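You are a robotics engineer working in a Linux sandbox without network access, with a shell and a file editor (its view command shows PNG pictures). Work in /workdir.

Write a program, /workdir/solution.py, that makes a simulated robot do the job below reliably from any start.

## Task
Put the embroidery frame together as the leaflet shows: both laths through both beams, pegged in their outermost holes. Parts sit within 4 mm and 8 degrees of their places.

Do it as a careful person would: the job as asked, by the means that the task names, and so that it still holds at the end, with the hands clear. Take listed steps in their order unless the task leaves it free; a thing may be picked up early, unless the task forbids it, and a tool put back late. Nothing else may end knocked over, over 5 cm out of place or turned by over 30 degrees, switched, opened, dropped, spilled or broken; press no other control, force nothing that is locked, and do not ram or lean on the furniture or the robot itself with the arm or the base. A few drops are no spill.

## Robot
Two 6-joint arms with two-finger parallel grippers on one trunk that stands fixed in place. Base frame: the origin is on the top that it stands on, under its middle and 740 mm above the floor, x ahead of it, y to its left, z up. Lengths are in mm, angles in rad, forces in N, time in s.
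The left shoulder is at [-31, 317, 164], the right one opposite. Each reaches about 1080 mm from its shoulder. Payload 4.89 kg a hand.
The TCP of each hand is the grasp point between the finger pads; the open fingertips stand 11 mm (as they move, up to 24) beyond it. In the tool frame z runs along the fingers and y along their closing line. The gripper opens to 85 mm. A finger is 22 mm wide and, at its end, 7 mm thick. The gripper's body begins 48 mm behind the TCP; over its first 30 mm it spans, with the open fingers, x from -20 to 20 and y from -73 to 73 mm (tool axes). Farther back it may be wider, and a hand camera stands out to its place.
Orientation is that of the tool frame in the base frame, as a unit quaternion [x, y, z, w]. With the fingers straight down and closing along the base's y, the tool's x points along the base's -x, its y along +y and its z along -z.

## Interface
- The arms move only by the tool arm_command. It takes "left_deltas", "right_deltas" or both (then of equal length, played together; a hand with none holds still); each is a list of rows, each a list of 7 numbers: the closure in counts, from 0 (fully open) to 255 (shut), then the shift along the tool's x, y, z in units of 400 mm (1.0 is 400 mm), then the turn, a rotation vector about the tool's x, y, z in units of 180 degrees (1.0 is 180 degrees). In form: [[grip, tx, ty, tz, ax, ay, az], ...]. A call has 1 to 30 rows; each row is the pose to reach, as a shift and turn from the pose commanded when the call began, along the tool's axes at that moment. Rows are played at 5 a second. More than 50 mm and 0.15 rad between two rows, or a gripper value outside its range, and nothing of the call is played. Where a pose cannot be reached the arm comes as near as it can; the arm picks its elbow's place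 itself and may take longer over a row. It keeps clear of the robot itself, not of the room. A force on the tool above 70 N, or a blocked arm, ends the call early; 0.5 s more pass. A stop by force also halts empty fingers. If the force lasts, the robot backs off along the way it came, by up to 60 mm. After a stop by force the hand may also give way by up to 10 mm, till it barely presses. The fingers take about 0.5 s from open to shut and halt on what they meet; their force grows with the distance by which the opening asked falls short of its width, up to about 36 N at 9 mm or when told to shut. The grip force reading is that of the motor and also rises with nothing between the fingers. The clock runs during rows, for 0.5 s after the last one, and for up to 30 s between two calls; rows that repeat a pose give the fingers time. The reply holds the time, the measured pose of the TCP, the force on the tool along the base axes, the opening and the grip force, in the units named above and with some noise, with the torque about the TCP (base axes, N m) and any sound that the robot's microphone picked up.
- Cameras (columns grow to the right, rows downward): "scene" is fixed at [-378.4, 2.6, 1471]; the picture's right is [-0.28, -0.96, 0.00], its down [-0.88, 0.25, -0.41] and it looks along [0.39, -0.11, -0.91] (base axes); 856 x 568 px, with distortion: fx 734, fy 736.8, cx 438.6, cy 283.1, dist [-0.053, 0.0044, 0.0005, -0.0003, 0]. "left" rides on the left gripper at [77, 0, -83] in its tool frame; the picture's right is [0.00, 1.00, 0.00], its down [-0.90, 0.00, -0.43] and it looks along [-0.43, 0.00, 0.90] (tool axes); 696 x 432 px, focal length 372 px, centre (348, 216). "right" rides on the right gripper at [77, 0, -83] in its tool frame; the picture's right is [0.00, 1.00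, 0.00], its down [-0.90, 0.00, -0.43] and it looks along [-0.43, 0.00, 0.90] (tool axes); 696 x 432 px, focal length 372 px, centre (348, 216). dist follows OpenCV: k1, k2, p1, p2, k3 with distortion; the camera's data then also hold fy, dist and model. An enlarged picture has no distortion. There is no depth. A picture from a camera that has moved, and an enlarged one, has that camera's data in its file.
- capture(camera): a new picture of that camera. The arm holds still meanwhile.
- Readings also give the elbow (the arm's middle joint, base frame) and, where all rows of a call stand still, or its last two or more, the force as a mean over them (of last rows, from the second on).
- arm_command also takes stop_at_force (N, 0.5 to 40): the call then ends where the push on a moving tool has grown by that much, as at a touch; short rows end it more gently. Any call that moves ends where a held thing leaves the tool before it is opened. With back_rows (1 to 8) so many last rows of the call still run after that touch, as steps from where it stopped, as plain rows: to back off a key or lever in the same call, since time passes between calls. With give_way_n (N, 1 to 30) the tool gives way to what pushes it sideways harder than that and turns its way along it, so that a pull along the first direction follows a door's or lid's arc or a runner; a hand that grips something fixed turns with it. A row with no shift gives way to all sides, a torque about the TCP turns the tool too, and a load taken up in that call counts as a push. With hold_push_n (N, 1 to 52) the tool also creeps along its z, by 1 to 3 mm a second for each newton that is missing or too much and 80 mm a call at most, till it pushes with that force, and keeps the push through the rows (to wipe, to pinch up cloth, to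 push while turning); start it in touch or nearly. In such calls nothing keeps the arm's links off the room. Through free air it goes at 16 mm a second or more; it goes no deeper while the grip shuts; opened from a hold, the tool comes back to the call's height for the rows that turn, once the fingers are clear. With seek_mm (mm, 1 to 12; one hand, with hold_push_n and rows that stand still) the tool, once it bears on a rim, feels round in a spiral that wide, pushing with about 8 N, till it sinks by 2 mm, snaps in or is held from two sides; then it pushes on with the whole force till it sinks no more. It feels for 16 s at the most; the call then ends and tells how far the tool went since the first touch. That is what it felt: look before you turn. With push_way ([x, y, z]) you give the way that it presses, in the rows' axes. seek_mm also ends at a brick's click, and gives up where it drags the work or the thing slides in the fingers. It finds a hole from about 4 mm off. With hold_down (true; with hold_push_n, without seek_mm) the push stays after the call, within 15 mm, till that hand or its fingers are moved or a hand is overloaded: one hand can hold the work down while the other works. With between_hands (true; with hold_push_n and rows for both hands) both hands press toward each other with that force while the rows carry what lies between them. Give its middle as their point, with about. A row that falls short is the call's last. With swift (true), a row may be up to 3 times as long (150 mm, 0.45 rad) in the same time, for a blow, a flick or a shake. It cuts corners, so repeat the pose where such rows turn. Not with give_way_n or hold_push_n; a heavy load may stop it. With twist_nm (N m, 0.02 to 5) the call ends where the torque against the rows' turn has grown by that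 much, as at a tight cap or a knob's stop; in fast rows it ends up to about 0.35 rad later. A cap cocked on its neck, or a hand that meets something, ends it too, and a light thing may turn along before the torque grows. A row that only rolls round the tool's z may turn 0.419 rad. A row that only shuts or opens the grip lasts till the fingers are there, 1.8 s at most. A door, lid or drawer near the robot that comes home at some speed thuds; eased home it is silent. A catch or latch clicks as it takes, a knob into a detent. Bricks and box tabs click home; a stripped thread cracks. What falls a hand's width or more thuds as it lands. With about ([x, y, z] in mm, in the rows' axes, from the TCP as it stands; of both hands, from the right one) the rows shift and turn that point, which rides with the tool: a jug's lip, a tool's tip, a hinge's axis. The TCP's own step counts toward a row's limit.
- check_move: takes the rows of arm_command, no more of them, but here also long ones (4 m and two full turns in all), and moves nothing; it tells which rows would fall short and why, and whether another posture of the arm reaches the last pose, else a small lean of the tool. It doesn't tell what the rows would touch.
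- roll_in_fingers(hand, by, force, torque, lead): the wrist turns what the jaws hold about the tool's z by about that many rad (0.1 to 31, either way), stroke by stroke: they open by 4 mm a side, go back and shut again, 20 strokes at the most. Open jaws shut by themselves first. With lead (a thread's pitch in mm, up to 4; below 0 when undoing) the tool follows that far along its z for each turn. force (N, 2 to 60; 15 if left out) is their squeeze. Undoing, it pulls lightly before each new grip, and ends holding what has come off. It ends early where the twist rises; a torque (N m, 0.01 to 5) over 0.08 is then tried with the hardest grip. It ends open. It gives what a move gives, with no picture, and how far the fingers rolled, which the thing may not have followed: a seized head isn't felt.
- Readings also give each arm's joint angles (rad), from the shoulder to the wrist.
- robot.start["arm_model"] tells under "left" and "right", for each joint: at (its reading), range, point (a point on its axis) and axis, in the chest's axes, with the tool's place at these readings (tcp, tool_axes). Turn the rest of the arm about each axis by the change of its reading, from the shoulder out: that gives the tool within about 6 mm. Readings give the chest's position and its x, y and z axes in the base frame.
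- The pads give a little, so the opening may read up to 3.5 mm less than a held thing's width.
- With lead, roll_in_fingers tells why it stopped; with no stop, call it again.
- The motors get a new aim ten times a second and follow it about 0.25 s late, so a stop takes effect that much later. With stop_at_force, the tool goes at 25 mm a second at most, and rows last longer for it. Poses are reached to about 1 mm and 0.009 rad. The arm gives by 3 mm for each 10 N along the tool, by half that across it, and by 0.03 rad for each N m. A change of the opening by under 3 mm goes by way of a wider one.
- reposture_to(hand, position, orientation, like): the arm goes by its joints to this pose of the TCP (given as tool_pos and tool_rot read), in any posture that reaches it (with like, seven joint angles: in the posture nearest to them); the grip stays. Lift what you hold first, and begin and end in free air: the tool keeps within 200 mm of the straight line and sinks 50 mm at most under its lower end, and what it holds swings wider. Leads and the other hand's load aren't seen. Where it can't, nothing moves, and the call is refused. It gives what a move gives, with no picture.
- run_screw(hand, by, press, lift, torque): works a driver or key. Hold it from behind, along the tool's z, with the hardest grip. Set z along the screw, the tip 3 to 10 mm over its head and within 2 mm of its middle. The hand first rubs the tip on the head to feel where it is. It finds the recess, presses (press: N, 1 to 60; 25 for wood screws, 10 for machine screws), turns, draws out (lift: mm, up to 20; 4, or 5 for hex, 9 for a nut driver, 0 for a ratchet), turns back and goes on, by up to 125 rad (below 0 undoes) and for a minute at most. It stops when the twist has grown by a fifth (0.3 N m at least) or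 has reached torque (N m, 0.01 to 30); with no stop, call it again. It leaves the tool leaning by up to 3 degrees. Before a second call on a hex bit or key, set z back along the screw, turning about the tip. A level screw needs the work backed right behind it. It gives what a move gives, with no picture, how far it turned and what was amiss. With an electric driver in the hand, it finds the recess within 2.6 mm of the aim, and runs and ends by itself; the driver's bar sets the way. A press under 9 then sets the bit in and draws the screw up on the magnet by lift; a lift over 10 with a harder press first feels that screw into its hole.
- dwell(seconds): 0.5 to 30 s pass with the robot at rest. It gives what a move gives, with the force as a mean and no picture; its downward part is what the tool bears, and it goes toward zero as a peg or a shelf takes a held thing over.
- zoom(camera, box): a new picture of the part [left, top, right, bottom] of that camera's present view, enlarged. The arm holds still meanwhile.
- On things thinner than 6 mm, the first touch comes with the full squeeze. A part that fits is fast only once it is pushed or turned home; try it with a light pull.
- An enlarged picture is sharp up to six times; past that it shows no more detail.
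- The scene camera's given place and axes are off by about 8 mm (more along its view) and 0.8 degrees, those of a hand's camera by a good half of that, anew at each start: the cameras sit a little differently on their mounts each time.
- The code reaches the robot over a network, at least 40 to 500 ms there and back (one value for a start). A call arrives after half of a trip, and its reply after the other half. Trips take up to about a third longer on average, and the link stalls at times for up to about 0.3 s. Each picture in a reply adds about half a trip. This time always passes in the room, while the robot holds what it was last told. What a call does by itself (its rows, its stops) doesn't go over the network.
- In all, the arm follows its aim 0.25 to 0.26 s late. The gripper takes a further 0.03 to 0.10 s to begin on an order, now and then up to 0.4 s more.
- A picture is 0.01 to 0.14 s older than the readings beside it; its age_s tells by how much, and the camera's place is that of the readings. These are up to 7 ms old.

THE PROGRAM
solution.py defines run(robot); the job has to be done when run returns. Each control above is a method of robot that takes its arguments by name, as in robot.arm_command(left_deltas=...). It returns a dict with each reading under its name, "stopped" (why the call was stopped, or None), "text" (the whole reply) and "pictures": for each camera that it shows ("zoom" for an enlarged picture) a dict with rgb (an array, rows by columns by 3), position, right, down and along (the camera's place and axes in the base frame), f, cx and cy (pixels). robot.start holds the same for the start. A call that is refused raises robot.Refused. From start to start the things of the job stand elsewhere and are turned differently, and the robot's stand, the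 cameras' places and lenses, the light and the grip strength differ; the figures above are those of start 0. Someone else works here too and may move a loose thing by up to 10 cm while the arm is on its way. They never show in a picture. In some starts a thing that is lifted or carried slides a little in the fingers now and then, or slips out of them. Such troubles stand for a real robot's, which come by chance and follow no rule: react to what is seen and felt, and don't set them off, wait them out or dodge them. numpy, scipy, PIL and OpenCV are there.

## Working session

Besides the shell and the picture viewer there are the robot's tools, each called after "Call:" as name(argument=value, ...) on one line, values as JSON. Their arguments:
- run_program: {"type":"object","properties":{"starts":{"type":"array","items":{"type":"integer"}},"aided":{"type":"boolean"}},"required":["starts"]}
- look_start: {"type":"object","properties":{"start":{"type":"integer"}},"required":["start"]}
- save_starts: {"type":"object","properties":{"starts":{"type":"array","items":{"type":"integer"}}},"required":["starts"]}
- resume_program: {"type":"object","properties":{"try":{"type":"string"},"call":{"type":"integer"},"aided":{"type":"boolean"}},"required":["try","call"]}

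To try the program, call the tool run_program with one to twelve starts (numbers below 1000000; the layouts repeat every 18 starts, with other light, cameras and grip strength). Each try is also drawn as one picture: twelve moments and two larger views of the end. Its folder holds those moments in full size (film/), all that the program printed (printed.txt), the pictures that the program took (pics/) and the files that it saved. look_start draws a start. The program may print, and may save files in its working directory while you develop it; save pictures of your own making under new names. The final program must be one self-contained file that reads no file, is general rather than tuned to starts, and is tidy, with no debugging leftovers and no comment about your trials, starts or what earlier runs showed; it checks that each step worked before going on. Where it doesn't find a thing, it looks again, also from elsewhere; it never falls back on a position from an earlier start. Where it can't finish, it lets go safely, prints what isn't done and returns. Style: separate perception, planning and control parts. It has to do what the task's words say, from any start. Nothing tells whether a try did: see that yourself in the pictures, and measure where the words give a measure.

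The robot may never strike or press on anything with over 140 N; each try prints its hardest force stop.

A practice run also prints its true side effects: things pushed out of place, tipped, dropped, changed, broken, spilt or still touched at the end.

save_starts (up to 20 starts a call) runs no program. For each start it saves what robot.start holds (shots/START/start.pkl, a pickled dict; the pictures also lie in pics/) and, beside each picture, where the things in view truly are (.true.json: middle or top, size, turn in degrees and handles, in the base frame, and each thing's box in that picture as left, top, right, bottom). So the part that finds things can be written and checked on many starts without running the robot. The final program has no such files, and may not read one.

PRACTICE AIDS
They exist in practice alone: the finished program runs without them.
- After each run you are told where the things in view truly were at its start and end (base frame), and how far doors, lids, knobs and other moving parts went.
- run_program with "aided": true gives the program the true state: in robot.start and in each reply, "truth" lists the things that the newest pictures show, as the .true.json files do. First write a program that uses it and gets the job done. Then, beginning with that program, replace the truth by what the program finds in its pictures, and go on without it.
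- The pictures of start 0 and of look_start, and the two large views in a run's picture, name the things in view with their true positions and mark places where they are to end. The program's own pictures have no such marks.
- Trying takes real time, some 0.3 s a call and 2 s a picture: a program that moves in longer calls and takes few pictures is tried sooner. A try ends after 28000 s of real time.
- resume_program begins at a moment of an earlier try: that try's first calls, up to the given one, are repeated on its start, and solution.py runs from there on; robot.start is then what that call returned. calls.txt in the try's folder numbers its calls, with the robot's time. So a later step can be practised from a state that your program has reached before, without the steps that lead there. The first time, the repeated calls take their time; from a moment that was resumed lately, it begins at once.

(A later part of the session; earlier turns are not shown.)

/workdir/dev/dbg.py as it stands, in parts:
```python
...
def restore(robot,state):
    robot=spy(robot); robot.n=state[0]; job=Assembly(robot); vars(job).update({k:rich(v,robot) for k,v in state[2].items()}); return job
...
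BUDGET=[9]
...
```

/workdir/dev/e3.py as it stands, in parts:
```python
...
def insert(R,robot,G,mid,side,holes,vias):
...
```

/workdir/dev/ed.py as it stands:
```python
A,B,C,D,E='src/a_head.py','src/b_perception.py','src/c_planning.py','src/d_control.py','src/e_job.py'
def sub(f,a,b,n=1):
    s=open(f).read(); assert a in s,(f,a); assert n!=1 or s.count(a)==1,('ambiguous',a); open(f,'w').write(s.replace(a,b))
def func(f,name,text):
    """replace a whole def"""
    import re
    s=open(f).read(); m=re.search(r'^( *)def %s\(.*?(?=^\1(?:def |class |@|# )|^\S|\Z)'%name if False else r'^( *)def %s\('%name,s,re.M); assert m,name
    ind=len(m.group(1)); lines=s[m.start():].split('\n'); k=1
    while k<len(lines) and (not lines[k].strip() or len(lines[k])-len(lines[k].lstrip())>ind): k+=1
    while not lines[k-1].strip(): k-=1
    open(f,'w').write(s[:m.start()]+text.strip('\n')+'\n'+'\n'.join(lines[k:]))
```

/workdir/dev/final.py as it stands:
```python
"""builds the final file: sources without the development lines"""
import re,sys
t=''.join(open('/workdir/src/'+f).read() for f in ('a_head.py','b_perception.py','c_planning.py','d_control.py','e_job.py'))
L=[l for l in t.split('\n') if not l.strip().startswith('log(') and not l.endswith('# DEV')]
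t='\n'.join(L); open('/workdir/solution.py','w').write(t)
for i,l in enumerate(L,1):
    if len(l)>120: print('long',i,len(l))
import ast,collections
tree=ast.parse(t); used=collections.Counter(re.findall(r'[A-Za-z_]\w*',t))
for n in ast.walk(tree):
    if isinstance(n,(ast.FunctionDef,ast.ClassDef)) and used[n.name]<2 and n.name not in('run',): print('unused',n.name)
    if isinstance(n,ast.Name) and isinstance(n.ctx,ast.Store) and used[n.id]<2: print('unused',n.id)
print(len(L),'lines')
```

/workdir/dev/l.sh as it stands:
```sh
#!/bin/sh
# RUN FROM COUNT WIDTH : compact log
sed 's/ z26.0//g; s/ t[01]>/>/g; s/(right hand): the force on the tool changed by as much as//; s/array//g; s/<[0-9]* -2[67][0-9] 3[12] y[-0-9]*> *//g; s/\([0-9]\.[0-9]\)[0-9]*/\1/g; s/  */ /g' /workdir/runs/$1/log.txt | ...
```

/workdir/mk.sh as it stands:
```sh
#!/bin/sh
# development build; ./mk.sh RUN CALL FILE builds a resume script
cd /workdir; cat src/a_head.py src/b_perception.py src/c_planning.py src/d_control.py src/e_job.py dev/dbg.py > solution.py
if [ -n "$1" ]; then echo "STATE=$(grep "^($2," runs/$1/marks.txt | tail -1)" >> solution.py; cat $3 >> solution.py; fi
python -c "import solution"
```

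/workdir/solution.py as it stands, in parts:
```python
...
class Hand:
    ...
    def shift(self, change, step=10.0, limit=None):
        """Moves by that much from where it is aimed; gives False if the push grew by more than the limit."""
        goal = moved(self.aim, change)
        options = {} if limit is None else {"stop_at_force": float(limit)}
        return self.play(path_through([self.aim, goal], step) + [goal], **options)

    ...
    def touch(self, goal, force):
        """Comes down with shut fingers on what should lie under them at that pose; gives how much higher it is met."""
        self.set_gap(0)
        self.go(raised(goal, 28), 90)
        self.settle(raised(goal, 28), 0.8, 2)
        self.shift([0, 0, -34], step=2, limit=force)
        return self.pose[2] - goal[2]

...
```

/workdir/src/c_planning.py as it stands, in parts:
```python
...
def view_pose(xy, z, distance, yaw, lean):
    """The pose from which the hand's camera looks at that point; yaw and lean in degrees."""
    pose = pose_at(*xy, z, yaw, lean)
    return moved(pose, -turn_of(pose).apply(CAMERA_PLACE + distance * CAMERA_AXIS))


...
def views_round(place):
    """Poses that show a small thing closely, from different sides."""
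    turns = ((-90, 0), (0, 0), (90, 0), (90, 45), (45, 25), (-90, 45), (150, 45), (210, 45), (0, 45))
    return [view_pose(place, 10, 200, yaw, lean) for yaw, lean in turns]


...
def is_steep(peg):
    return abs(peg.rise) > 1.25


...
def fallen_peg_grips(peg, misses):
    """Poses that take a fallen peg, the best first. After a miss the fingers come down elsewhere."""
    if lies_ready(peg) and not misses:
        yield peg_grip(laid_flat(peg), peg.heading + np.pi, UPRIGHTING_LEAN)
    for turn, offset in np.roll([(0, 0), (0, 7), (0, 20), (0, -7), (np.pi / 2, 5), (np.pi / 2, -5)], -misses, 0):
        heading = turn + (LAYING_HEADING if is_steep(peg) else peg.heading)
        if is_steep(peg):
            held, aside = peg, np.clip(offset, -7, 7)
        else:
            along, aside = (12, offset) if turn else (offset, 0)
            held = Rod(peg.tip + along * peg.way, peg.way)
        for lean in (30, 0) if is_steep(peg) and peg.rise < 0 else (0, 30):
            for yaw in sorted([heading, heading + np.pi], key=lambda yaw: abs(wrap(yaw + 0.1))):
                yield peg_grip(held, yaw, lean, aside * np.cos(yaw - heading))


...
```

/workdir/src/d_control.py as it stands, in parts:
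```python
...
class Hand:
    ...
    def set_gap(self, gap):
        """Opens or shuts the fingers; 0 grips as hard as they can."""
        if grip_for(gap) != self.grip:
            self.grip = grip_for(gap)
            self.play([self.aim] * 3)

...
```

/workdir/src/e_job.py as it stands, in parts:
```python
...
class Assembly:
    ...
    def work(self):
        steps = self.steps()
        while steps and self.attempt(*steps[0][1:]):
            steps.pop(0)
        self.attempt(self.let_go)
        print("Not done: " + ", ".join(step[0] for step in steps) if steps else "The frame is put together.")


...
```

View /workdir/dev/m1.png

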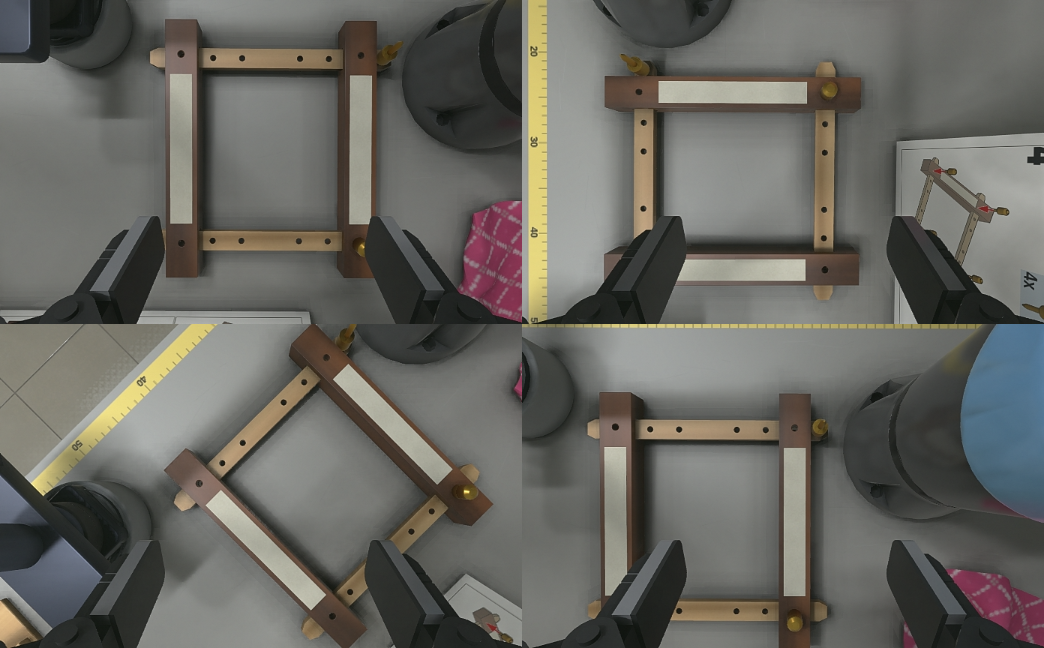

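```bash
cd /workdir; cat dev/r.py; grep -n MARK runs/060_start423/log.txt runs/060_start428/log.txt | tail -20 | grep "MARK 7"; cat > /tmp/e4.py <<'EOF'
import sys; sys.path.insert(0,'dev')
from ed import *
sub(C,'''    """Poses that show a small thing closely, from different sides."""
    turns = ((-90, 0), (0, 0), (90, 0), (90, 45), (45, 25), (-90, 45), (150, 45), (210, 45), (0, 45))
    return [view_pose(place, 10, 200, yaw, lean) for yaw, lean in turns]
''','''    """Poses that show a small thing from different sides, the close ones first."""
    turns = ((-90, 0), (0, 0), (90, 0), (90, 45), (45, 25), (-90, 45), (150, 45), (210, 45), (0, 45), (-45, 45))
    return [view_pose(place, 10, away, yaw, lean) for away in (200, 300) for yaw, lean in turns]
''')
sub(C,'''    for turn, offset in np.roll([(0, 0), (0, 7), (0, 20), (0, -7), (np.pi / 2, 5), (np.pi / 2, -5)], -misses, 0):
''','''    choices = [(0, 0), (0, 7), (0, 20), (0, -7), (np.pi / 2, 5), (np.pi / 2, -5), (0, 30)]
    for turn, offset in np.roll(choices, -misses, 0):
''')
sub(C,'''        for lean in (30, 0) if is_steep(peg) and peg.rise < 0 else (0, 30):
''','''        for lean in (30, 0, -30) if is_steep(peg) and peg.rise < 0 else (0, 30, -30):
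''')
EOF
python /tmp/e4.py; cat > dev/r2.py <<'EOF'
def run(robot):
    job=restore(robot,STATE); h=job.right
    h.aim=np.array([0,0,0,0.3,0,0.]); h.aim=h.pose; h.grip=1; h.set_gap(85); job.pair=None
    BUDGET[0]=4
    job.work(STATE[1],STATE[1]+1)
EOF
```

```text
def run(robot): restore(robot,STATE).work(STATE[1])
runs/060_start423/log.txt:126:#550 1020s MARK 7
runs/060_start428/log.txt:108:#493 773s MARK 7
```

```bash
cd /workdir; ./mk.sh 060_start428 493 dev/r2.py
```

```text
(no output)
```

Call:
resume_program(try="060_start428", call=590, aided=true)

```text
start 428: the program ran to its end; ended at 1351 s after 254 calls; force stops 0; side effects: none; picture: runs/061_start428/film.png
truly, at the start (base frame, mm): frame beam middle [84.0, 112.0, 13.0], turned -100.0 degrees; frame beam middle [94.0, 272.0, 13.0], turned -68.0 degrees; frame lath middle [108.0, -160.0, 24.0], turned -90.0 degrees; frame lath middle [108.0, -212.0, 24.0], turned -90.0 degrees; brass peg middle [33.0, -270.0, 32.0], turned 90.0 degrees; brass peg middle [83.0, -270.0, 32.0], turned 90.0 degrees; brass peg middle [133.0, -270.0, 32.0], turned 90.0 degrees; brass peg middle [183.0, -270.0, 32.0], turned 90.0 degrees; frame leaflet middle [429.0, 34.0, 133.0], turned -100.0 degrees; yellow t-shirt middle [322.0, -444.0, 9.0], its own corners (two of the hem, then the upper outer ends) [[388.0, -323.0, 2.0], [381.0, -324.0, 16.0], [459.0, -425.0, 9.0], [468.0, -435.0, 10.0]], the middle of its top edge [226.0, -347.0, 23.0], 32% lying open
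truly, at the end (base frame, mm): frame beam middle [132.0, 110.0, 13.0], turned -90.0 degrees; frame beam middle [135.0, 291.0, 13.0], turned -90.0 degrees; frame lath middle [38.0, 201.0, 13.0], turned 179.0 degrees; frame lath middle [229.0, 200.0, 13.0], turned 179.0 degrees; pink scarf middle [345.0, 508.0, 18.0], its own corners [[384.0, 483.0, 1.0], [445.0, 590.0, 1.0], [250.0, 601.0, 1.0], [215.0, 441.0, 1.0]], 37% lying open
The frame is put together.
```

```bash
cd /workdir; dev/l.sh 061_start428 0 50 170; ./mk.sh 060_start423 550 dev/r2.py
```

```text
#494 970s MARK 7
#496 975s pegs [([ 32.9, -269.7]), ([ 82.7, -269.5])] [([ 132.5, -269.3]), ([ 182.5, -269.0])] <58 266 19 y88 t139> <231 290 24 y-90>
#498 979s beams (135.4 110.3 0.1d) (135.3 290.5 -0.0d) rel [ 0.4 180.2] <135 110 13 y-90> <136 290 13 y-90>
#502 989s proud -5.2 [ 0.1 0.1 -0.3] <58 266 19 y88 t139> <231 290 24 y-90>
#523 1011s peg fit 0.0 3 -0.9
#523 1011s fallen [ 58.7 262.9] Rod(tip=([ 50.5 , 278. , 35.3]), way=([-0.3, 0.5, 0.7])) <58 266 19 y88 t139> <231 290 24 y-90>
#526 1017s OFF right [1.8 0.2 12.9 | 0.3 0.1 0.2]
#527 1018s STOP right [63.3 259.4 67.9 | -59.5 0.3 0.1] for [61.3 259.2 55.0 | -59.9 0.0 0.0] [ 0.7 0.1 -0.3]
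#532 1028s STOP right [61.7 260.4 49.6 | 120.2 0.0 -0.0] for [63.1 260.3 26.0 | 120.3 -0.0 0.0] [ 0.1 -0.2 1.7]
#541 1036s STOP right [65.3 254.3 45.5 | 120.5 -29.7 0.2] for [67.5 253.4 30.4 | 120.4 -29.9 -0.0] [-0.7 -0.9 0.8]
#547 1042s STOP right [59.9 263.9 49.9 | 120.1 0.0 -0.1] for [61.6 263.5 31.2 | 120.5 -0.0 0.0] [0. 1. 1.1]
#554 1048s STOP right [61.3 258.9 48.4 | 120.0 -29.9 0.1] for [62.3 257.6 35.4 | 120.0 -29.9 0.0] [ 0.1 -0.6 0.6]
#561 1055s STOP right [53.9 271.1 49.7 | 120.0 0.0 0.4] for [54.3 271.1 42.5 | 120.2 -0.1 0.0] [-0.2 0.9 1.7]
#569 1062s STOP right [58.7 264.8 52.1 | 120.0 -30.1 0.1] for [60.0 265.0 45.0 | 120.2 -30.2 0.1] [-0.3 0. 0.9]
#575 1069s STOP right [65.2 255.1 40.4 | 119.9 -0.0 0.1] for [66.7 255.0 25.2 | 120.2 0.0 -0.0] [ 0.5 -0.3 1.1]
#584 1077s STOP right [68.1 250.1 42.1 | 120.4 -29.9 0.2] for [67.8 249.8 26.8 | 120.6 -30.0 0.1] [-0.1 -0.3 0.6]
#590 1086s STOP right [54.2 263.1 46.3 | 30.2 -0.1 0.0] for [53.9 263.2 35.3 | 30.4 0.0 -0.1] [-0.5 0.1 0.9]
#597 1097s STOP right [47.7 259.7 48.9 | 210.1 29.8 0.0] for [48.8 258.6 39.2 | 210.4 29.8 -0.1] [-0.1 -0.3 1. ]
#607 1104s STOP right [54.8 266.4 48.0 | 210.1 29.8 0.0] for [57.2 266.1 38.3 | 209.9 30.0 0.1] [-1. -0.6 1.1]
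#612 1114s STOP right [56.9 265.6 48.2 | 29.8 -29.7 0.0] for [57.7 265.5 36.9 | 30.4 -29.9 0.3] [-1.4 -0.6 1.2]
#623 1128s gripped 5.6 [51.6 276.0 49.9 | 120.0 0.0 0.0]
#626 1139s STOP right [163.7 -30.3 58.5 | -75.4 42.9 0.1] for [164.6 -30.0 15.4 | -75.0 42.9 0.0] [-0.7 -0.9 0.5]
#631 1149s pegs [([ 32.7, -269.4]), ([ 81.5, -269.5])] [([ 132.3, -269.1]), ([ 182.3, -268.9])] <145 -29 8 y20 t90> <231 291 24 y-90>
#642 1166s peg fit 0.0 3 -0.7
#642 1166s fallen [140.3 -17.4] Rod(tip=([152.2, -48.9, 7.1 ]), way=([ 0.3, -0.9, -0.0])) <145 -29 8 y20 t90> <231 291 24 y-90>
#650 1181s gripped 14.8 [140.8 -17.4 25.4 | -70.0 0.0 0.0]
#652 1187s STOP right [165.1 -29.3 26.0 | -75.0 -0.8 0.1] for [164.7 -30.4 14.4 | -75.0 -0.9 0.0] 5 [-0.2 0.2 0.5]
#657 1197s pegs [([ 32.8, -269.4]), ([ 81.6, -269.5])] [([ 132.4, -269.0]), ([ 182.5, -268.7])] <165 -42 8 y15 t90> <231 291 24 y-90>
#668 1214s peg fit 0.0 3 -0.7
#668 1214s fallen [161.5 -30.0] Rod(tip=([170.7, -62.3 , 7.6]), way=([ 0.2, -0.9, -0.0])) <165 -42 8 y15 t90> <231 291 24 y-90>
#674 1225s gripped 14.4 [159.1 -19.5 24.1 | 105.1 55.0 0.0]
#677 1237s hole None [ 182.5 -268.7] tip [ 183.4 -291.8 49.6] <183 -292 71 y134> <231 291 24 y-90>
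#683 1246s STOP right [181.4 -250.4 60.1 | -90.2 -35.2 -0.2] for [181.9 -251.9 50.4 | -90.0 -35.2 -0.1] 4 [-0.4 -0.3 0.8]
#683 1246s in [-0.9 2.1 5.8] [-0.4 -0.3 0.8]
#688 1257s pegs [([ 32.6 , -268.9]), ([ 81.4, -268.7]), ([ 181.4 , -266.7])] [([ 132.2, -268.1])] <231 291 24 y-90>
#690 1261s frame (135.2 110.2 0.2d) (135.0 291.5 -0.3d) rel [ 1.4 -181.2] [83.0 80.7] <135 110 13 y-90> <136 291 13 y-91> <40 200 13 y180> <231 200 13 y180>
#697 1270s held (135.6 110.2 0.1d) (135.2 110.2 0.2d)
#706 1281s frame (133.3 110.7 -0.0d) (135.1 291.7 -0.3d) rel [ -0.7 -181.0] [82.4 79.5] <133 111 13 y-90> <136 291 13 y-91> <39 199 13 y179> <229 200 13 y179>
#714 1293s grip [38.2 199.8 28.1 | -90.4 0.0 0.0]
#715 1294s set [-0.2 -0.2 -0.2 | -0.0 -0.0 0.1] [ 0.8 0. -0.3]
#717 1297s stroke 82.5 [ 0. -0.2 0.2] [0.2 2.8 0.7 | -0.0 -0.0 0.1]
#722 1305s frame (131.9 110.6 0.0d) (133.8 291.7 -0.4d) rel [ -0.5 -181.1] [82.6 82.6] <132 111 13 y-90> <135 291 13 y-91> <38 202 13 y179> <229 200 13 y179>
#733 1328s hole None [ 38.8 292.4] tip [ 57.5 282.7 44.4] <57 283 66 y15> <230 291 24 y-90>
#739 1338s STOP right [45.4 287.7 55.2 | -29.9 30.1 -0.0] for [45.2 288.4 51.5 | -30.1 30.0 0.0] 7 [-0.4 -0.3 1. ]
#739 1338s in [ 0.7 -1.3 -0.2] [-0.4 -0.3 1. ]
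#746 1350s STOP right [41.8 291.1 71.3 | -29.9 30.1 -0.0] for [41.1 292.0 65.2 | -30.0 29.7 0.1] 7 [-0.1 -0.6 0.6]
#746 1350s proud 0.1 [-0.1 -0.6 0.6] <40 292 23 y15> <230 290 24 y-90>
```

Call:
resume_program(try="060_start423", call=680, aided=true)

```text
start 423: the program ran to its end; ended at 1637 s after 442 calls; force stops 0; side effects: none; picture: runs/062_start423/film.png
truly, at the start (base frame, mm): frame beam middle [99.0, 138.0, 13.0], turned -95.0 degrees; frame beam middle [92.0, 261.0, 13.0], turned -63.0 degrees; frame lath middle [108.0, -161.0, 24.0], turned -92.0 degrees; frame lath middle [106.0, -213.0, 24.0], turned -92.0 degrees; brass peg middle [29.0, -268.0, 32.0], turned 88.0 degrees; brass peg middle [79.0, -270.0, 32.0], turned 88.0 degrees; brass peg middle [129.0, -271.0, 32.0], turned 88.0 degrees; brass peg middle [179.0, -273.0, 32.0], turned 88.0 degrees; frame leaflet middle [408.0, 32.0, 133.0], turned -90.0 degrees; yellow t-shirt middle [322.0, -444.0, 9.0], its own corners (two of the hem, then the upper outer ends) [[388.0, -323.0, 2.0], [381.0, -324.0, 16.0], [459.0, -425.0, 9.0], [468.0, -435.0, 10.0]], the middle of its top edge [226.0, -347.0, 23.0], 32% lying open
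truly, at the end (base frame, mm): frame beam middle [137.0, 110.0, 13.0], turned -90.0 degrees; frame beam middle [138.0, 290.0, 13.0], turned -90.0 degrees; frame lath middle [43.0, 200.0, 13.0], turned 180.0 degrees; frame lath middle [233.0, 200.0, 13.0], turned 180.0 degrees; brass peg middle [27.0, -268.0, 32.0], turned 88.0 degrees; brass peg middle [77.0, -270.0, 32.0], turned 88.0 degrees; brass peg middle [43.0, 315.0, 38.0], turned -132.0 degrees; pink scarf middle [345.0, 508.0, 18.0], its own corners [[384.0, 483.0, 1.0], [445.0, 590.0, 1.0], [250.0, 601.0, 1.0], [215.0, 441.0, 1.0]], 37% lying open; frame leaflet middle [408.0, 32.0, 133.0], turned -90.0 degrees
Trouble: the fingers find no room beside the peg
Trouble: the fingers find no room beside the peg
Trouble: the fingers find no room beside the peg
Trouble: the fingers find no room beside the peg
Trouble: the fingers find no room beside the peg
Not done: peg 2
```

```bash
cd /workdir; dev/l.sh 062_start423 0 30 170
```

```text
#551 1276s MARK 7
#553 1281s pegs [([ 27.4, -267.5]), ([ 77.1 , -269.7])] [([ 126.8, -271.9]), ([ 176.7, -274. ])] <43 315 38 y-132 t180> <233 290 24 y-23>
#555 1285s beams (137.3 110.0 0.0d) (138.2 290.1 -0.0d) rel [ 1.0 180.1] <137 110 13 y-90> <138 290 13 y-90>
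#560 1297s proud -6.3 [-0.3 0. 0. ] <43 315 38 y-132 t180> <233 290 24 y-23>
#594 1326s peg fit 0.1 3 -0.2
#594 1326s fallen [ 34.3 326.6] Rod(tip=([ 45.1, 310.6, 60.1]), way=([ 0.0, -0.1, 0.9])) <43 315 38 y-132 t180> <233 290 24 y-23>
#636 1326s TROUBLE <137 110 13 y-90> <138 290 13 y-90> <43 200 13 y180> <233 200 13 y180> <43 315 38 y-132 t180> <233 290 24 y-23>
#639 1347s pegs [([ 27.6, -267.4]), ([ 77.3, -269.5])] [([ 127.0, -271.8]), ([ 177.0, -273.9])] <43 315 38 y-132 t180> <233 290 24 y-23>
#641 1351s beams (137.3 110.3 0.0d) (138.1 290.4 -0.0d) rel [ 0.9 180.1] <137 110 13 y-90> <138 290 13 y-90>
#646 1363s proud -4.6 [-0.1 0.7 0.4] <43 315 38 y-132 t180> <233 290 24 y-23>
#680 1392s peg fit 0.1 3 -0.3
#680 1392s fallen [ 34.0 326.3] Rod(tip=([ 45.1, 311.2, 60.4]), way=([ 0.0, -0.1, 0.9])) <43 315 38 y-132 t180> <233 290 24 y-23>
#722 1392s TROUBLE <137 110 13 y-90> <138 290 13 y-90> <43 200 13 y180> <233 200 13 y180> <43 315 38 y-132 t180> <233 290 24 y-23>
#725 1413s pegs [([ 27.6, -267.5 ]), ([ 77.2 , -269.6])] [([ 126.9, -271.9]), ([ 176.7, -274.0])] <43 315 38 y-132 t180> <233 290 24 y-23>
#727 1418s beams (137.5 110.0 0.0d) (138.3 290.2 -0.0d) rel [ 0.9 180.2] <137 110 13 y-90> <138 290 13 y-90>
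#732 1430s proud -5.2 [-0.2 -0.3 -0.3] <43 315 38 y-132 t180> <233 290 24 y-23>
#766 1458s peg fit 0.1 3 -0.4
#766 1458s fallen [ 33.5 326.9] Rod(tip=([ 41.2 , 319.8, -0. ]), way=([-0.0, 0.1, -0.9])) <43 315 38 y-132 t180> <233 290 24 y-23>
#774 1470s OFF right [-1.5 -0.1 15.6 | 0.2 -0.1 0.3]
#775 1471s STOP right [45.6 301.3 94.9 | 105.1 -30.0 0.1] for [47.2 301.6 80.5 | 105.0 -30.0 0.0] [-0.3 0.5 -0.5]
#812 1472s TROUBLE <137 110 13 y-90> <138 290 13 y-90> <43 200 13 y180> <233 200 13 y180> <43 315 38 y-132 t180> <233 290 24 y-23>
#816 1491s pegs [([ 27.4, -267.7 ]), ([ 77.1, -269.8])] [([ 126.9, -272.1]), ([ 176.8, -274.2])] <43 315 38 y-132 t180> <233 290 24 y-23>
#818 1496s beams (137.3 110.2 0.0d) (138.0 290.2 -0.0d) rel [ 0.9 179.9] <137 110 13 y-90> <138 290 13 y-90>
#822 1506s proud -4.2 [ 0. -0.5 0.1] <43 315 38 y-132 t180> <233 290 24 y-23>
#856 1535s peg fit 0.1 3 -0.3
#856 1535s fallen [ 33.7 326.8] Rod(tip=([ 44.7, 311.9, 59.3]), way=([ 0.0, -0.1, 0.9])) <43 315 38 y-132 t180> <233 290 24 y-23>
#882 1552s STOP right [46.3 302.7 96.5 | 104.8 -29.8 -0.1] for [46.3 302.7 73.6 | 105.0 -30.0 0.0] [0.2 0.4 0. ]
#901 1553s TROUBLE <137 110 13 y-90> <138 290 13 y-90> <43 200 13 y180> <233 200 13 y180> <43 315 38 y-132 t180> <233 290 24 y-23>
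#905 1566s pegs [([ 27.6, -267.3]), ([ 76.2, -269.9])] [([ 127.0, -271.7]), ([ 176.9, -273.8])] <43 315 38 y-132 t180> <233 290 24 y-23>
#907 1571s beams (137.4 110.1 0.0d) (138.2 290.3 -0.0d) rel [ 0.8 180.2] <137 110 13 y-90> <138 290 13 y-90>
```

```bash
cd /workdir; cat > /tmp/e5.py <<'EOF'
import sys; sys.path.insert(0,'dev')
from ed import *
sub(D,"self.shift([0, 0, -34], step=2, limit=force)","self.shift([0, 0, -40], step=2, limit=force)")
EOF
python /tmp/e5.py; python dev/final.py; python -c "import solution"; mkdir -p dev/v3; cp src/*.py dev/v3/; cp solution.py dev/final_v3.py; diff dev/final_v2.py solution.py; grep -n "open(\|log(\|pickle\|truth" solution.py
```

```text
1660 lines
769,771c769,771
<     """Poses that show a small thing closely, from different sides."""
<     turns = ((-90, 0), (0, 0), (90, 0), (90, 45), (45, 25), (-90, 45), (150, 45), (210, 45), (0, 45))
<     return [view_pose(place, 10, 200, yaw, lean) for yaw, lean in turns]
---
>     """Poses that show a small thing from different sides, the close ones first."""
>     turns = ((-90, 0), (0, 0), (90, 0), (90, 45), (45, 25), (-90, 45), (150, 45), (210, 45), (0, 45), (-45, 45))
>     return [view_pose(place, 10, away, yaw, lean) for away in (200, 300) for yaw, lean in turns]
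796a797
>     """The places of the laths on the board, in the order in which they are taken."""
972c973,974
<     for turn, offset in np.roll([(0, 0), (0, 7), (0, 20), (0, -7), (np.pi / 2, 5), (np.pi / 2, -5)], -misses, 0):
---
>     choices = [(0, 0), (0, 7), (0, 20), (0, -7), (np.pi / 2, 5), (np.pi / 2, -5), (0, 30)]
>     for turn, offset in np.roll(choices, -misses, 0):
979c981
<         for lean in (30, 0) if is_steep(peg) and peg.rise < 0 else (0, 30):
---
>         for lean in (30, 0, -30) if is_steep(peg) and peg.rise < 0 else (0, 30, -30):
1108c1110
<         self.shift([0, 0, -34], step=2, limit=force)
---
>         self.shift([0, 0, -40], step=2, limit=force)
1318,1319c1320,1321
<         """Sees to it that the laths still to be fitted lie on the board; gives the depth of one that is started."""
<         threading, places = THREADINGS[number], rack_places(self.find_block())
---
>         """Sees to it that the laths still to be fitted lie in their places; gives the depth of one that is started."""
>         threading, places = THREADINGS[number], rack_places(self.find_block())[number:]
1325c1327
<                 if len(set(racked)) >= len(places) - number:
---
>                 if len(set(racked)) == len(places):
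147:        levels = np.log(rgb + 8)
150:        red, green, blue = np.moveaxis(np.minimum(levels - camera.cast, np.log(255 + 8) - camera.cast.max()), 2, 0)
152:        self.light = np.log(self.grey + 8)
```

Call:
run_program(starts=[500,501,502,503,504,505,506,507,508,509,510,511])

```text
start 500: the program ran to its end; ended at 1225 s after 606 calls; force stops 0; side effects: none; picture: runs/063_start500/film.png
truly, at the start (base frame, mm): frame beam middle [84.0, 112.0, 13.0], turned -100.0 degrees; frame beam middle [94.0, 272.0, 13.0], turned -68.0 degrees; frame lath middle [108.0, -160.0, 24.0], turned -90.0 degrees; frame lath middle [108.0, -212.0, 24.0], turned -90.0 degrees; brass peg middle [33.0, -270.0, 32.0], turned 90.0 degrees; brass peg middle [83.0, -270.0, 32.0], turned 90.0 degrees; brass peg middle [133.0, -270.0, 32.0], turned 90.0 degrees; brass peg middle [183.0, -270.0, 32.0], turned 90.0 degrees; frame leaflet middle [429.0, 34.0, 133.0], turned -100.0 degrees; yellow t-shirt middle [322.0, -444.0, 9.0], its own corners (two of the hem, then the upper outer ends) [[388.0, -323.0, 2.0], [381.0, -324.0, 16.0], [459.0, -425.0, 9.0], [468.0, -435.0, 10.0]], the middle of its top edge [226.0, -347.0, 23.0], 32% lying open
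truly, at the end (base frame, mm): frame beam middle [140.0, 112.0, 13.0], turned -90.0 degrees; frame beam middle [138.0, 292.0, 13.0], turned -90.0 degrees; frame lath middle [44.0, 201.0, 13.0], turned -179.0 degrees; frame lath middle [234.0, 202.0, 13.0], turned -179.0 degrees; brass peg middle [45.0, 112.0, 24.0], turned -30.0 degrees; brass peg middle [235.0, 113.0, 24.0], turned -89.0 degrees; brass peg middle [43.0, 291.0, 24.0], turned -29.0 degrees; brass peg middle [232.0, 292.0, 24.0], turned -90.0 degrees; frame leaflet middle [429.0, 34.0, 133.0], turned -100.0 degrees; pink scarf middle [345.0, 508.0, 18.0], its own corners [[384.0, 483.0, 1.0], [445.0, 590.0, 1.0], [250.0, 601.0, 1.0], [215.0, 441.0, 1.0]], 37% lying open
Trouble: the right hand met something on its way down
Trouble: the left arm does not reach [-300.  250.  350.]
The frame is put together.

start 501: the program ran to its end; ended at 886 s after 563 calls; force stops 0; side effects: none; picture: runs/063_start501/film.png
truly, at the start (base frame, mm): frame beam middle [107.0, 121.0, 13.0], turned -97.0 degrees; frame beam middle [99.0, 300.0, 13.0], turned -81.0 degrees; frame lath middle [108.0, -160.0, 24.0], turned -90.0 degrees; frame lath middle [108.0, -212.0, 24.0], turned -90.0 degrees; brass peg middle [33.0, -270.0, 32.0], turned 90.0 degrees; brass peg middle [83.0, -270.0, 32.0], turned 90.0 degrees; brass peg middle [133.0, -270.0, 32.0], turned 90.0 degrees; yellow t-shirt middle [322.0, -444.0, 9.0], its own corners (two of the hem, then the upper outer ends) [[388.0, -323.0, 2.0], [381.0, -324.0, 16.0], [459.0, -425.0, 9.0], [468.0, -435.0, 10.0]], the middle of its top edge [226.0, -347.0, 23.0], 32% lying open; frame leaflet middle [413.0, 82.0, 133.0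], turned -90.0 degrees
truly, at the end (base frame, mm): frame beam middle [141.0, 110.0, 13.0], turned -90.0 degrees; frame beam middle [139.0, 291.0, 13.0], turned -90.0 degrees; frame lath middle [45.0, 201.0, 13.0], turned -180.0 degrees; frame lath middle [235.0, 201.0, 13.0], turned -180.0 degrees; brass peg middle [45.0, 110.0, 24.0], turned -30.0 degrees; brass peg middle [235.0, 110.0, 24.0], turned -90.0 degrees; brass peg middle [45.0, 291.0, 24.0], turned -29.0 degrees; brass peg middle [234.0, 291.0, 24.0], turned -90.0 degrees; frame leaflet middle [413.0, 82.0, 133.0], turned -90.0 degrees; pink scarf middle [345.0, 508.0, 18.0], its own corners [[384.0, 483.0, 1.0], [445.0, 590.0, 1.0], [250.0, 601.0, 1.0], [215.0, 441.0, 1.0]], 37% lying open
Trouble: the right hand met something on its way down
The frame is put together.

start 502: the program ran to its end; ended at 1026 s after 617 calls; force stops 0; side effects: none; picture: runs/063_start502/film.png
truly, at the start (base frame, mm): frame beam middle [71.0, 129.0, 13.0], turned -68.0 degrees; frame beam middle [146.0, 304.0, 13.0], turned -102.0 degrees; frame lath middle [108.0, -160.0, 24.0], turned -90.0 degrees; frame lath middle [108.0, -212.0, 24.0], turned -90.0 degrees; brass peg middle [33.0, -270.0, 32.0], turned 90.0 degrees; brass peg middle [83.0, -270.0, 32.0], turned 90.0 degrees; brass peg middle [133.0, -270.0, 32.0], turned 90.0 degrees; brass peg middle [183.0, -270.0, 32.0], turned 90.0 degrees; frame leaflet middle [457.0, 65.0, 133.0], turned -80.0 degrees
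truly, at the end (base frame, mm): frame beam middle [140.0, 110.0, 13.0], turned -90.0 degrees; frame beam middle [137.0, 290.0, 13.0], turned -90.0 degrees; frame lath middle [44.0, 200.0, 13.0], turned -179.0 degrees; frame lath middle [234.0, 200.0, 13.0], turned -179.0 degrees; brass peg middle [46.0, 110.0, 24.0], turned -30.0 degrees; brass peg middle [235.0, 109.0, 24.0], turned -90.0 degrees; brass peg middle [42.0, 290.0, 24.0], turned -30.0 degrees; brass peg middle [232.0, 290.0, 24.0], turned -90.0 degrees; frame leaflet middle [457.0, 65.0, 133.0], turned -80.0 degrees; pink scarf middle [345.0, 508.0, 18.0], its own corners [[384.0, 483.0, 1.0], [445.0, 590.0, 1.0], [250.0, 601.0, 1.0], [215.0, 441.0, 1.0]], 37% lying open
Trouble: the right hand met something on its way down
The frame is put together.

start 503: the program ran to its end; ended at 919 s after 612 calls; force stops 0; side effects: none; picture: runs/063_start503/film.png
truly, at the start (base frame, mm): frame beam middle [130.0, 141.0, 13.0], turned -113.0 degrees; frame beam middle [82.0, 291.0, 13.0], turned -80.0 degrees; frame lath middle [108.0, -160.0, 24.0], turned -90.0 degrees; frame lath middle [108.0, -212.0, 24.0], turned -90.0 degrees; brass peg middle [33.0, -270.0, 32.0], turned 90.0 degrees; brass peg middle [83.0, -270.0, 32.0], turned 90.0 degrees; brass peg middle [133.0, -270.0, 32.0], turned 90.0 degrees; brass peg middle [183.0, -270.0, 32.0], turned 90.0 degrees; frame leaflet middle [463.0, 96.0, 133.0], turned -108.0 degrees; yellow t-shirt middle [322.0, -444.0, 9.0], its own corners (two of the hem, then the upper outer ends) [[388.0, -323.0, 2.0], [381.0, -324.0, 16.0], [459.0, -425.0, 9.0], [468.0, -435.0, 10.0]], the middle of its top edge [226.0, -347.0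, 23.0], 32% lying open
truly, at the end (base frame, mm): frame beam middle [137.0, 112.0, 13.0], turned -90.0 degrees; frame beam middle [135.0, 292.0, 13.0], turned -90.0 degrees; frame lath middle [41.0, 202.0, 13.0], turned -180.0 degrees; frame lath middle [231.0, 202.0, 13.0], turned -179.0 degrees; brass peg middle [42.0, 111.0, 24.0], turned -30.0 degrees; brass peg middle [232.0, 112.0, 24.0], turned -90.0 degrees; brass peg middle [41.0, 292.0, 24.0], turned -30.0 degrees; brass peg middle [230.0, 292.0, 24.0], turned -91.0 degrees; frame leaflet middle [463.0, 96.0, 133.0], turned -108.0 degrees; pink scarf middle [345.0, 508.0, 18.0], its own corners [[384.0, 483.0, 1.0], [445.0, 590.0, 1.0], [250.0, 601.0, 1.0], [215.0, 441.0, 1.0]], 37% lying open
The frame is put together.

start 504: the program ran to its end; ended at 783 s after 489 calls; force stops 0; side effects: none; picture: runs/063_start504/film.png
truly, at the start (base frame, mm): frame beam middle [139.0, 130.0, 13.0], turned -72.0 degrees; frame beam middle [66.0, 289.0, 13.0], turned -81.0 degrees; frame lath middle [108.0, -160.0, 24.0], turned -90.0 degrees; frame lath middle [108.0, -212.0, 24.0], turned -90.0 degrees; brass peg middle [33.0, -270.0, 32.0], turned 90.0 degrees; brass peg middle [83.0, -270.0, 32.0], turned 90.0 degrees; brass peg middle [133.0, -270.0, 32.0], turned 90.0 degrees; brass peg middle [183.0, -270.0, 32.0], turned 90.0 degrees; frame leaflet middle [403.0, -11.0, 133.0], turned -83.0 degrees; yellow t-shirt middle [322.0, -444.0, 9.0], its own corners (two of the hem, then the upper outer ends) [[388.0, -323.0, 2.0], [381.0, -324.0, 16.0], [459.0, -425.0, 9.0], [468.0, -435.0, 10.0]], the middle of its top edge [226.0, -347.0, 23.0], 32% lying open
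truly, at the end (base frame, mm): frame beam middle [139.0, 110.0, 13.0], turned -90.0 degrees; frame beam middle [139.0, 291.0, 13.0], turned -90.0 degrees; frame lath middle [44.0, 200.0, 13.0], turned 180.0 degrees; frame lath middle [235.0, 201.0, 13.0], turned -180.0 degrees; brass peg middle [44.0, 110.0, 24.0], turned -30.0 degrees; brass peg middle [235.0, 111.0, 24.0], turned -90.0 degrees; brass peg middle [45.0, 291.0, 24.0], turned -30.0 degrees; brass peg middle [234.0, 291.0, 24.0], turned -90.0 degrees; frame leaflet middle [403.0, -11.0, 133.0], turned -83.0 degrees; pink scarf middle [345.0, 508.0, 18.0], its own corners [[384.0, 483.0, 1.0], [445.0, 590.0, 1.0], [250.0, 601.0, 1.0], [215.0, 441.0, 1.0]], 37% lying open
The frame is put together.

start 505: the program ran to its end; ended at 1009 s after 599 calls; force stops 0; side effects: none; picture: runs/063_start505/film.png
truly, at the start (base frame, mm): frame beam middle [82.0, 149.0, 13.0], turned -111.0 degrees; frame beam middle [127.0, 298.0, 13.0], turned -89.0 degrees; frame lath middle [108.0, -160.0, 24.0], turned -90.0 degrees; frame lath middle [108.0, -212.0, 24.0], turned -90.0 degrees; brass peg middle [33.0, -270.0, 32.0], turned 90.0 degrees; brass peg middle [83.0, -270.0, 32.0], turned 90.0 degrees; brass peg middle [133.0, -270.0, 32.0], turned 90.0 degrees; brass peg middle [183.0, -270.0, 32.0], turned 90.0 degrees; frame leaflet middle [410.0, 156.0, 133.0], turned -98.0 degrees; yellow t-shirt middle [322.0, -444.0, 9.0], its own corners (two of the hem, then the upper outer ends) [[388.0, -323.0, 2.0], [381.0, -324.0, 16.0], [459.0, -425.0, 9.0], [468.0, -435.0, 10.0]], the middle of its top edge [226.0, -347.0, 23.0], 32% lying open
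truly, at the end (base frame, mm): frame beam middle [142.0, 111.0, 13.0], turned -89.0 degrees; frame beam middle [141.0, 291.0, 13.0], turned -89.0 degrees; frame lath middle [47.0, 198.0, 13.0], turned -179.0 degrees; frame lath middle [236.0, 203.0, 13.0], turned -179.0 degrees; brass peg middle [47.0, 108.0, 24.0], turned -30.0 degrees; brass peg middle [238.0, 113.0, 24.0], turned -89.0 degrees; brass peg middle [46.0, 289.0, 24.0], turned -30.0 degrees; brass peg middle [236.0, 293.0, 24.0], turned -89.0 degrees; frame leaflet middle [410.0, 156.0, 133.0], turned -98.0 degrees; pink scarf middle [345.0, 508.0, 18.0], its own corners [[384.0, 483.0, 1.0], [445.0, 590.0, 1.0], [250.0, 601.0, 1.0], [215.0, 441.0, 1.0]], 37% lying open
Trouble: the right fingers are 0 mm apart, not 32 mm
The frame is put together.

start 506: the program ran to its end; ended at 989 s after 566 calls; force stops 0; side effects: none; picture: runs/063_start506/film.png
truly, at the start (base frame, mm): frame beam middle [114.0, 121.0, 13.0], turned -80.0 degrees; frame beam middle [145.0, 292.0, 13.0], turned -74.0 degrees; frame lath middle [137.0, -162.0, 24.0], turned -91.0 degrees; frame lath middle [137.0, -214.0, 24.0], turned -91.0 degrees; brass peg middle [61.0, -271.0, 32.0], turned 89.0 degrees; brass peg middle [111.0, -271.0, 32.0], turned 89.0 degrees; brass peg middle [161.0, -272.0, 32.0], turned 89.0 degrees; brass peg middle [211.0, -273.0, 32.0], turned 89.0 degrees; frame leaflet middle [459.0, 84.0, 133.0], turned -85.0 degrees
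truly, at the end (base frame, mm): frame beam middle [138.0, 113.0, 13.0], turned -90.0 degrees; frame beam middle [138.0, 294.0, 13.0], turned -90.0 degrees; frame lath middle [43.0, 203.0, 13.0], turned 180.0 degrees; frame lath middle [233.0, 203.0, 13.0], turned 180.0 degrees; brass peg middle [42.0, 113.0, 24.0], turned -31.0 degrees; brass peg middle [233.0, 113.0, 24.0], turned -102.0 degrees; brass peg middle [43.0, 293.0, 24.0], turned -31.0 degrees; brass peg middle [233.0, 294.0, 24.0], turned -91.0 degrees; frame leaflet middle [459.0, 84.0, 133.0], turned -85.0 degrees; pink scarf middle [345.0, 508.0, 18.0], its own corners [[384.0, 483.0, 1.0], [445.0, 590.0, 1.0], [250.0, 601.0, 1.0], [215.0, 441.0, 1.0]], 37% lying open
The frame is put together.

start 507: the program ran to its end; ended at 936 s after 496 calls; force stops 0; side effects: none; picture: runs/063_start507/film.png
truly, at the start (base frame, mm): frame beam middle [96.0, 140.0, 13.0], turned -68.0 degrees; frame beam middle [62.0, 275.0, 13.0], turned -72.0 degrees; frame lath middle [109.0, -160.0, 24.0], turned -91.0 degrees; frame lath middle [108.0, -212.0, 24.0], turned -91.0 degrees; brass peg middle [33.0, -269.0, 32.0], turned 89.0 degrees; brass peg middle [83.0, -269.0, 32.0], turned 89.0 degrees; brass peg middle [183.0, -271.0, 32.0], turned 89.0 degrees; frame leaflet middle [429.0, 2.0, 133.0], turned -87.0 degrees; yellow t-shirt middle [322.0, -444.0, 9.0], its own corners (two of the hem, then the upper outer ends) [[388.0, -323.0, 2.0], [381.0, -324.0, 16.0], [459.0, -425.0, 9.0], [468.0, -435.0, 10.0]], the middle of its top edge [226.0, -347.0, 23.0], 32% lying open; lath board middle [108.0, -215.0, 17.0], turned -91.0 degrees
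truly, at the end (base frame, mm): frame beam middle [137.0, 109.0, 13.0], turned -90.0 degrees; frame beam middle [136.0, 290.0, 13.0], turned -90.0 degrees; frame lath middle [41.0, 199.0, 13.0], turned -180.0 degrees; frame lath middle [231.0, 199.0, 13.0], turned -180.0 degrees; brass peg middle [42.0, 109.0, 24.0], turned -30.0 degrees; brass peg middle [231.0, 109.0, 24.0], turned -90.0 degrees; brass peg middle [41.0, 290.0, 24.0], turned -31.0 degrees; brass peg middle [232.0, 289.0, 24.0], turned -91.0 degrees; frame leaflet middle [429.0, 2.0, 133.0], turned -87.0 degrees; pink scarf middle [345.0, 508.0, 18.0], its own corners [[384.0, 483.0, 1.0], [445.0, 590.0, 1.0], [250.0, 601.0, 1.0], [215.0, 441.0, 1.0]], 37% lying open
The frame is put together.

start 508: the program ran to its end; ended at 843 s after 502 calls; force stops 0; side effects: none; picture: runs/063_start508/film.png
truly, at the start (base frame, mm): frame beam middle [101.0, 155.0, 13.0], turned -89.0 degrees; frame beam middle [127.0, 297.0, 13.0], turned -92.0 degrees; frame lath middle [106.0, -161.0, 24.0], turned -90.0 degrees; frame lath middle [106.0, -213.0, 24.0], turned -90.0 degrees; brass peg middle [30.0, -271.0, 32.0], turned 90.0 degrees; brass peg middle [80.0, -271.0, 32.0], turned 90.0 degrees; brass peg middle [130.0, -271.0, 32.0], turned 90.0 degrees; frame leaflet middle [443.0, 65.0, 133.0], turned -72.0 degrees; yellow t-shirt middle [322.0, -444.0, 9.0], its own corners (two of the hem, then the upper outer ends) [[388.0, -323.0, 2.0], [381.0, -324.0, 16.0], [459.0, -425.0, 9.0], [468.0, -435.0, 10.0]], the middle of its top edge [226.0, -347.0, 23.0], 32% lying open
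truly, at the end (base frame, mm): frame beam middle [143.0, 109.0, 13.0], turned -88.0 degrees; frame beam middle [139.0, 289.0, 13.0], turned -88.0 degrees; frame lath middle [46.0, 196.0, 13.0], turned -179.0 degrees; frame lath middle [236.0, 203.0, 13.0], turned -179.0 degrees; brass peg middle [48.0, 105.0, 24.0], turned -31.0 degrees; brass peg middle [238.0, 112.0, 24.0], turned -163.0 degrees; brass peg middle [44.0, 286.0, 24.0], turned 17.0 degrees; brass peg middle [234.0, 292.0, 24.0], turned -104.0 degrees; frame leaflet middle [443.0, 65.0, 133.0], turned -72.0 degrees; pink scarf middle [345.0, 508.0, 18.0], its own corners [[384.0, 483.0, 1.0], [445.0, 590.0, 1.0], [250.0, 601.0, 1.0], [215.0, 441.0, 1.0]], 37% lying open
The frame is put together.

start 509: the program ran to its end; ended at 1162 s after 581 calls; force stops 0; side effects: none; picture: runs/063_start509/film.png
truly, at the start (base frame, mm): frame beam middle [94.0, 142.0, 13.0], turned -100.0 degrees; frame beam middle [100.0, 294.0, 13.0], turned -85.0 degrees; frame lath middle [106.0, -155.0, 24.0], turned -92.0 degrees; frame lath middle [104.0, -207.0, 24.0], turned -92.0 degrees; brass peg middle [27.0, -262.0, 32.0], turned 88.0 degrees; brass peg middle [77.0, -264.0, 32.0], turned 88.0 degrees; brass peg middle [127.0, -266.0, 32.0], turned 88.0 degrees; brass peg middle [177.0, -268.0, 32.0], turned 88.0 degrees; frame leaflet middle [416.0, 44.0, 133.0], turned -79.0 degrees; yellow t-shirt middle [322.0, -444.0, 9.0], its own corners (two of the hem, then the upper outer ends) [[388.0, -323.0, 2.0], [381.0, -324.0, 16.0], [459.0, -425.0, 9.0], [468.0, -435.0, 10.0]], the middle of its top edge [226.0, -347.0, 23.0], 32% lying open
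truly, at the end (base frame, mm): frame beam middle [134.0, 114.0, 13.0], turned -91.0 degrees; frame beam middle [139.0, 294.0, 13.0], turned -92.0 degrees; frame lath middle [41.0, 207.0, 13.0], turned 178.0 degrees; frame lath middle [232.0, 202.0, 13.0], turned 178.0 degrees; brass peg middle [39.0, 117.0, 24.0], turned -34.0 degrees; brass peg middle [229.0, 112.0, 24.0], turned -137.0 degrees; brass peg middle [44.0, 297.0, 24.0], turned 43.0 degrees; brass peg middle [235.0, 291.0, 24.0], turned -47.0 degrees; frame leaflet middle [416.0, 44.0, 133.0], turned -79.0 degrees; pink scarf middle [345.0, 508.0, 18.0], its own corners [[384.0, 483.0, 1.0], [445.0, 590.0, 1.0], [250.0, 601.0, 1.0], [215.0, 441.0, 1.0]], 37% lying open
The frame is put together.

start 510: the program ran to its end; ended at 976 s after 605 calls; force stops 0; side effects: none; picture: runs/063_start510/film.png
truly, at the start (base frame, mm): frame beam middle [81.0, 140.0, 13.0], turned -74.0 degrees; frame beam middle [101.0, 277.0, 13.0], turned -74.0 degrees; frame lath middle [126.0, -161.0, 24.0], turned -93.0 degrees; frame lath middle [123.0, -213.0, 24.0], turned -93.0 degrees; brass peg middle [46.0, -267.0, 32.0], turned 87.0 degrees; brass peg middle [96.0, -269.0, 32.0], turned 87.0 degrees; brass peg middle [145.0, -272.0, 32.0], turned 87.0 degrees; brass peg middle [195.0, -274.0, 32.0], turned 87.0 degrees; frame leaflet middle [479.0, 122.0, 133.0], turned -103.0 degrees; yellow t-shirt middle [322.0, -444.0, 9.0], its own corners (two of the hem, then the upper outer ends) [[388.0, -323.0, 2.0], [381.0, -324.0, 16.0], [459.0, -425.0, 9.0], [468.0, -435.0, 10.0]], the middle of its top edge [226.0, -347.0, 23.0], 32% lying open
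truly, at the end (base frame, mm): frame beam middle [140.0, 111.0, 13.0], turned -90.0 degrees; frame beam middle [140.0, 291.0, 13.0], turned -90.0 degrees; frame lath middle [45.0, 201.0, 13.0], turned 180.0 degrees; frame lath middle [235.0, 201.0, 13.0], turned 180.0 degrees; brass peg middle [45.0, 111.0, 24.0], turned -40.0 degrees; brass peg middle [234.0, 111.0, 24.0], turned -101.0 degrees; brass peg middle [45.0, 292.0, 24.0], turned -34.0 degrees; brass peg middle [235.0, 291.0, 24.0], turned 46.0 degrees; frame leaflet middle [479.0, 122.0, 133.0], turned -103.0 degrees; pink scarf middle [345.0, 508.0, 18.0], its own corners [[384.0, 483.0, 1.0], [445.0, 590.0, 1.0], [250.0, 601.0, 1.0], [215.0, 441.0, 1.0]], 37% lying open
Trouble: stopped in row 9 (right hand): the held thing left the tool; the commanded pose is now the measured one
The frame is put together.

start 511: the program ran to its end; ended at 927 s after 530 calls; force stops 0; side effects: none; picture: runs/063_start511/film.png
truly, at the start (base frame, mm): frame beam middle [124.0, 145.0, 13.0], turned -95.0 degrees; frame beam middle [92.0, 297.0, 13.0], turned -87.0 degrees; frame lath middle [132.0, -162.0, 24.0], turned -91.0 degrees; frame lath middle [131.0, -214.0, 24.0], turned -91.0 degrees; brass peg middle [56.0, -271.0, 32.0], turned 89.0 degrees; brass peg middle [106.0, -272.0, 32.0], turned 89.0 degrees; brass peg middle [156.0, -272.0, 32.0], turned 89.0 degrees; brass peg middle [206.0, -273.0, 32.0], turned 89.0 degrees; frame leaflet middle [389.0, -23.0, 133.0], turned -90.0 degrees; yellow t-shirt middle [322.0, -444.0, 9.0], its own corners (two of the hem, then the upper outer ends) [[388.0, -323.0, 2.0], [381.0, -324.0, 16.0], [459.0, -425.0, 9.0], [468.0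, -435.0, 10.0]], the middle of its top edge [226.0, -347.0, 23.0], 32% lying open
truly, at the end (base frame, mm): frame beam middle [138.0, 110.0, 13.0], turned -90.0 degrees; frame beam middle [138.0, 290.0, 13.0], turned -90.0 degrees; frame lath middle [43.0, 201.0, 13.0], turned 180.0 degrees; frame lath middle [233.0, 199.0, 13.0], turned -180.0 degrees; brass peg middle [43.0, 111.0, 24.0], turned -40.0 degrees; brass peg middle [233.0, 109.0, 24.0], turned -91.0 degrees; brass peg middle [43.0, 291.0, 24.0], turned -42.0 degrees; brass peg middle [233.0, 289.0, 24.0], turned -91.0 degrees; frame leaflet middle [389.0, -23.0, 133.0], turned -90.0 degrees; pink scarf middle [345.0, 508.0, 18.0], its own corners [[384.0, 483.0, 1.0], [445.0, 590.0, 1.0], [250.0, 601.0, 1.0], [215.0, 441.0, 1.0]], 37% lying open
The frame is put together.
```

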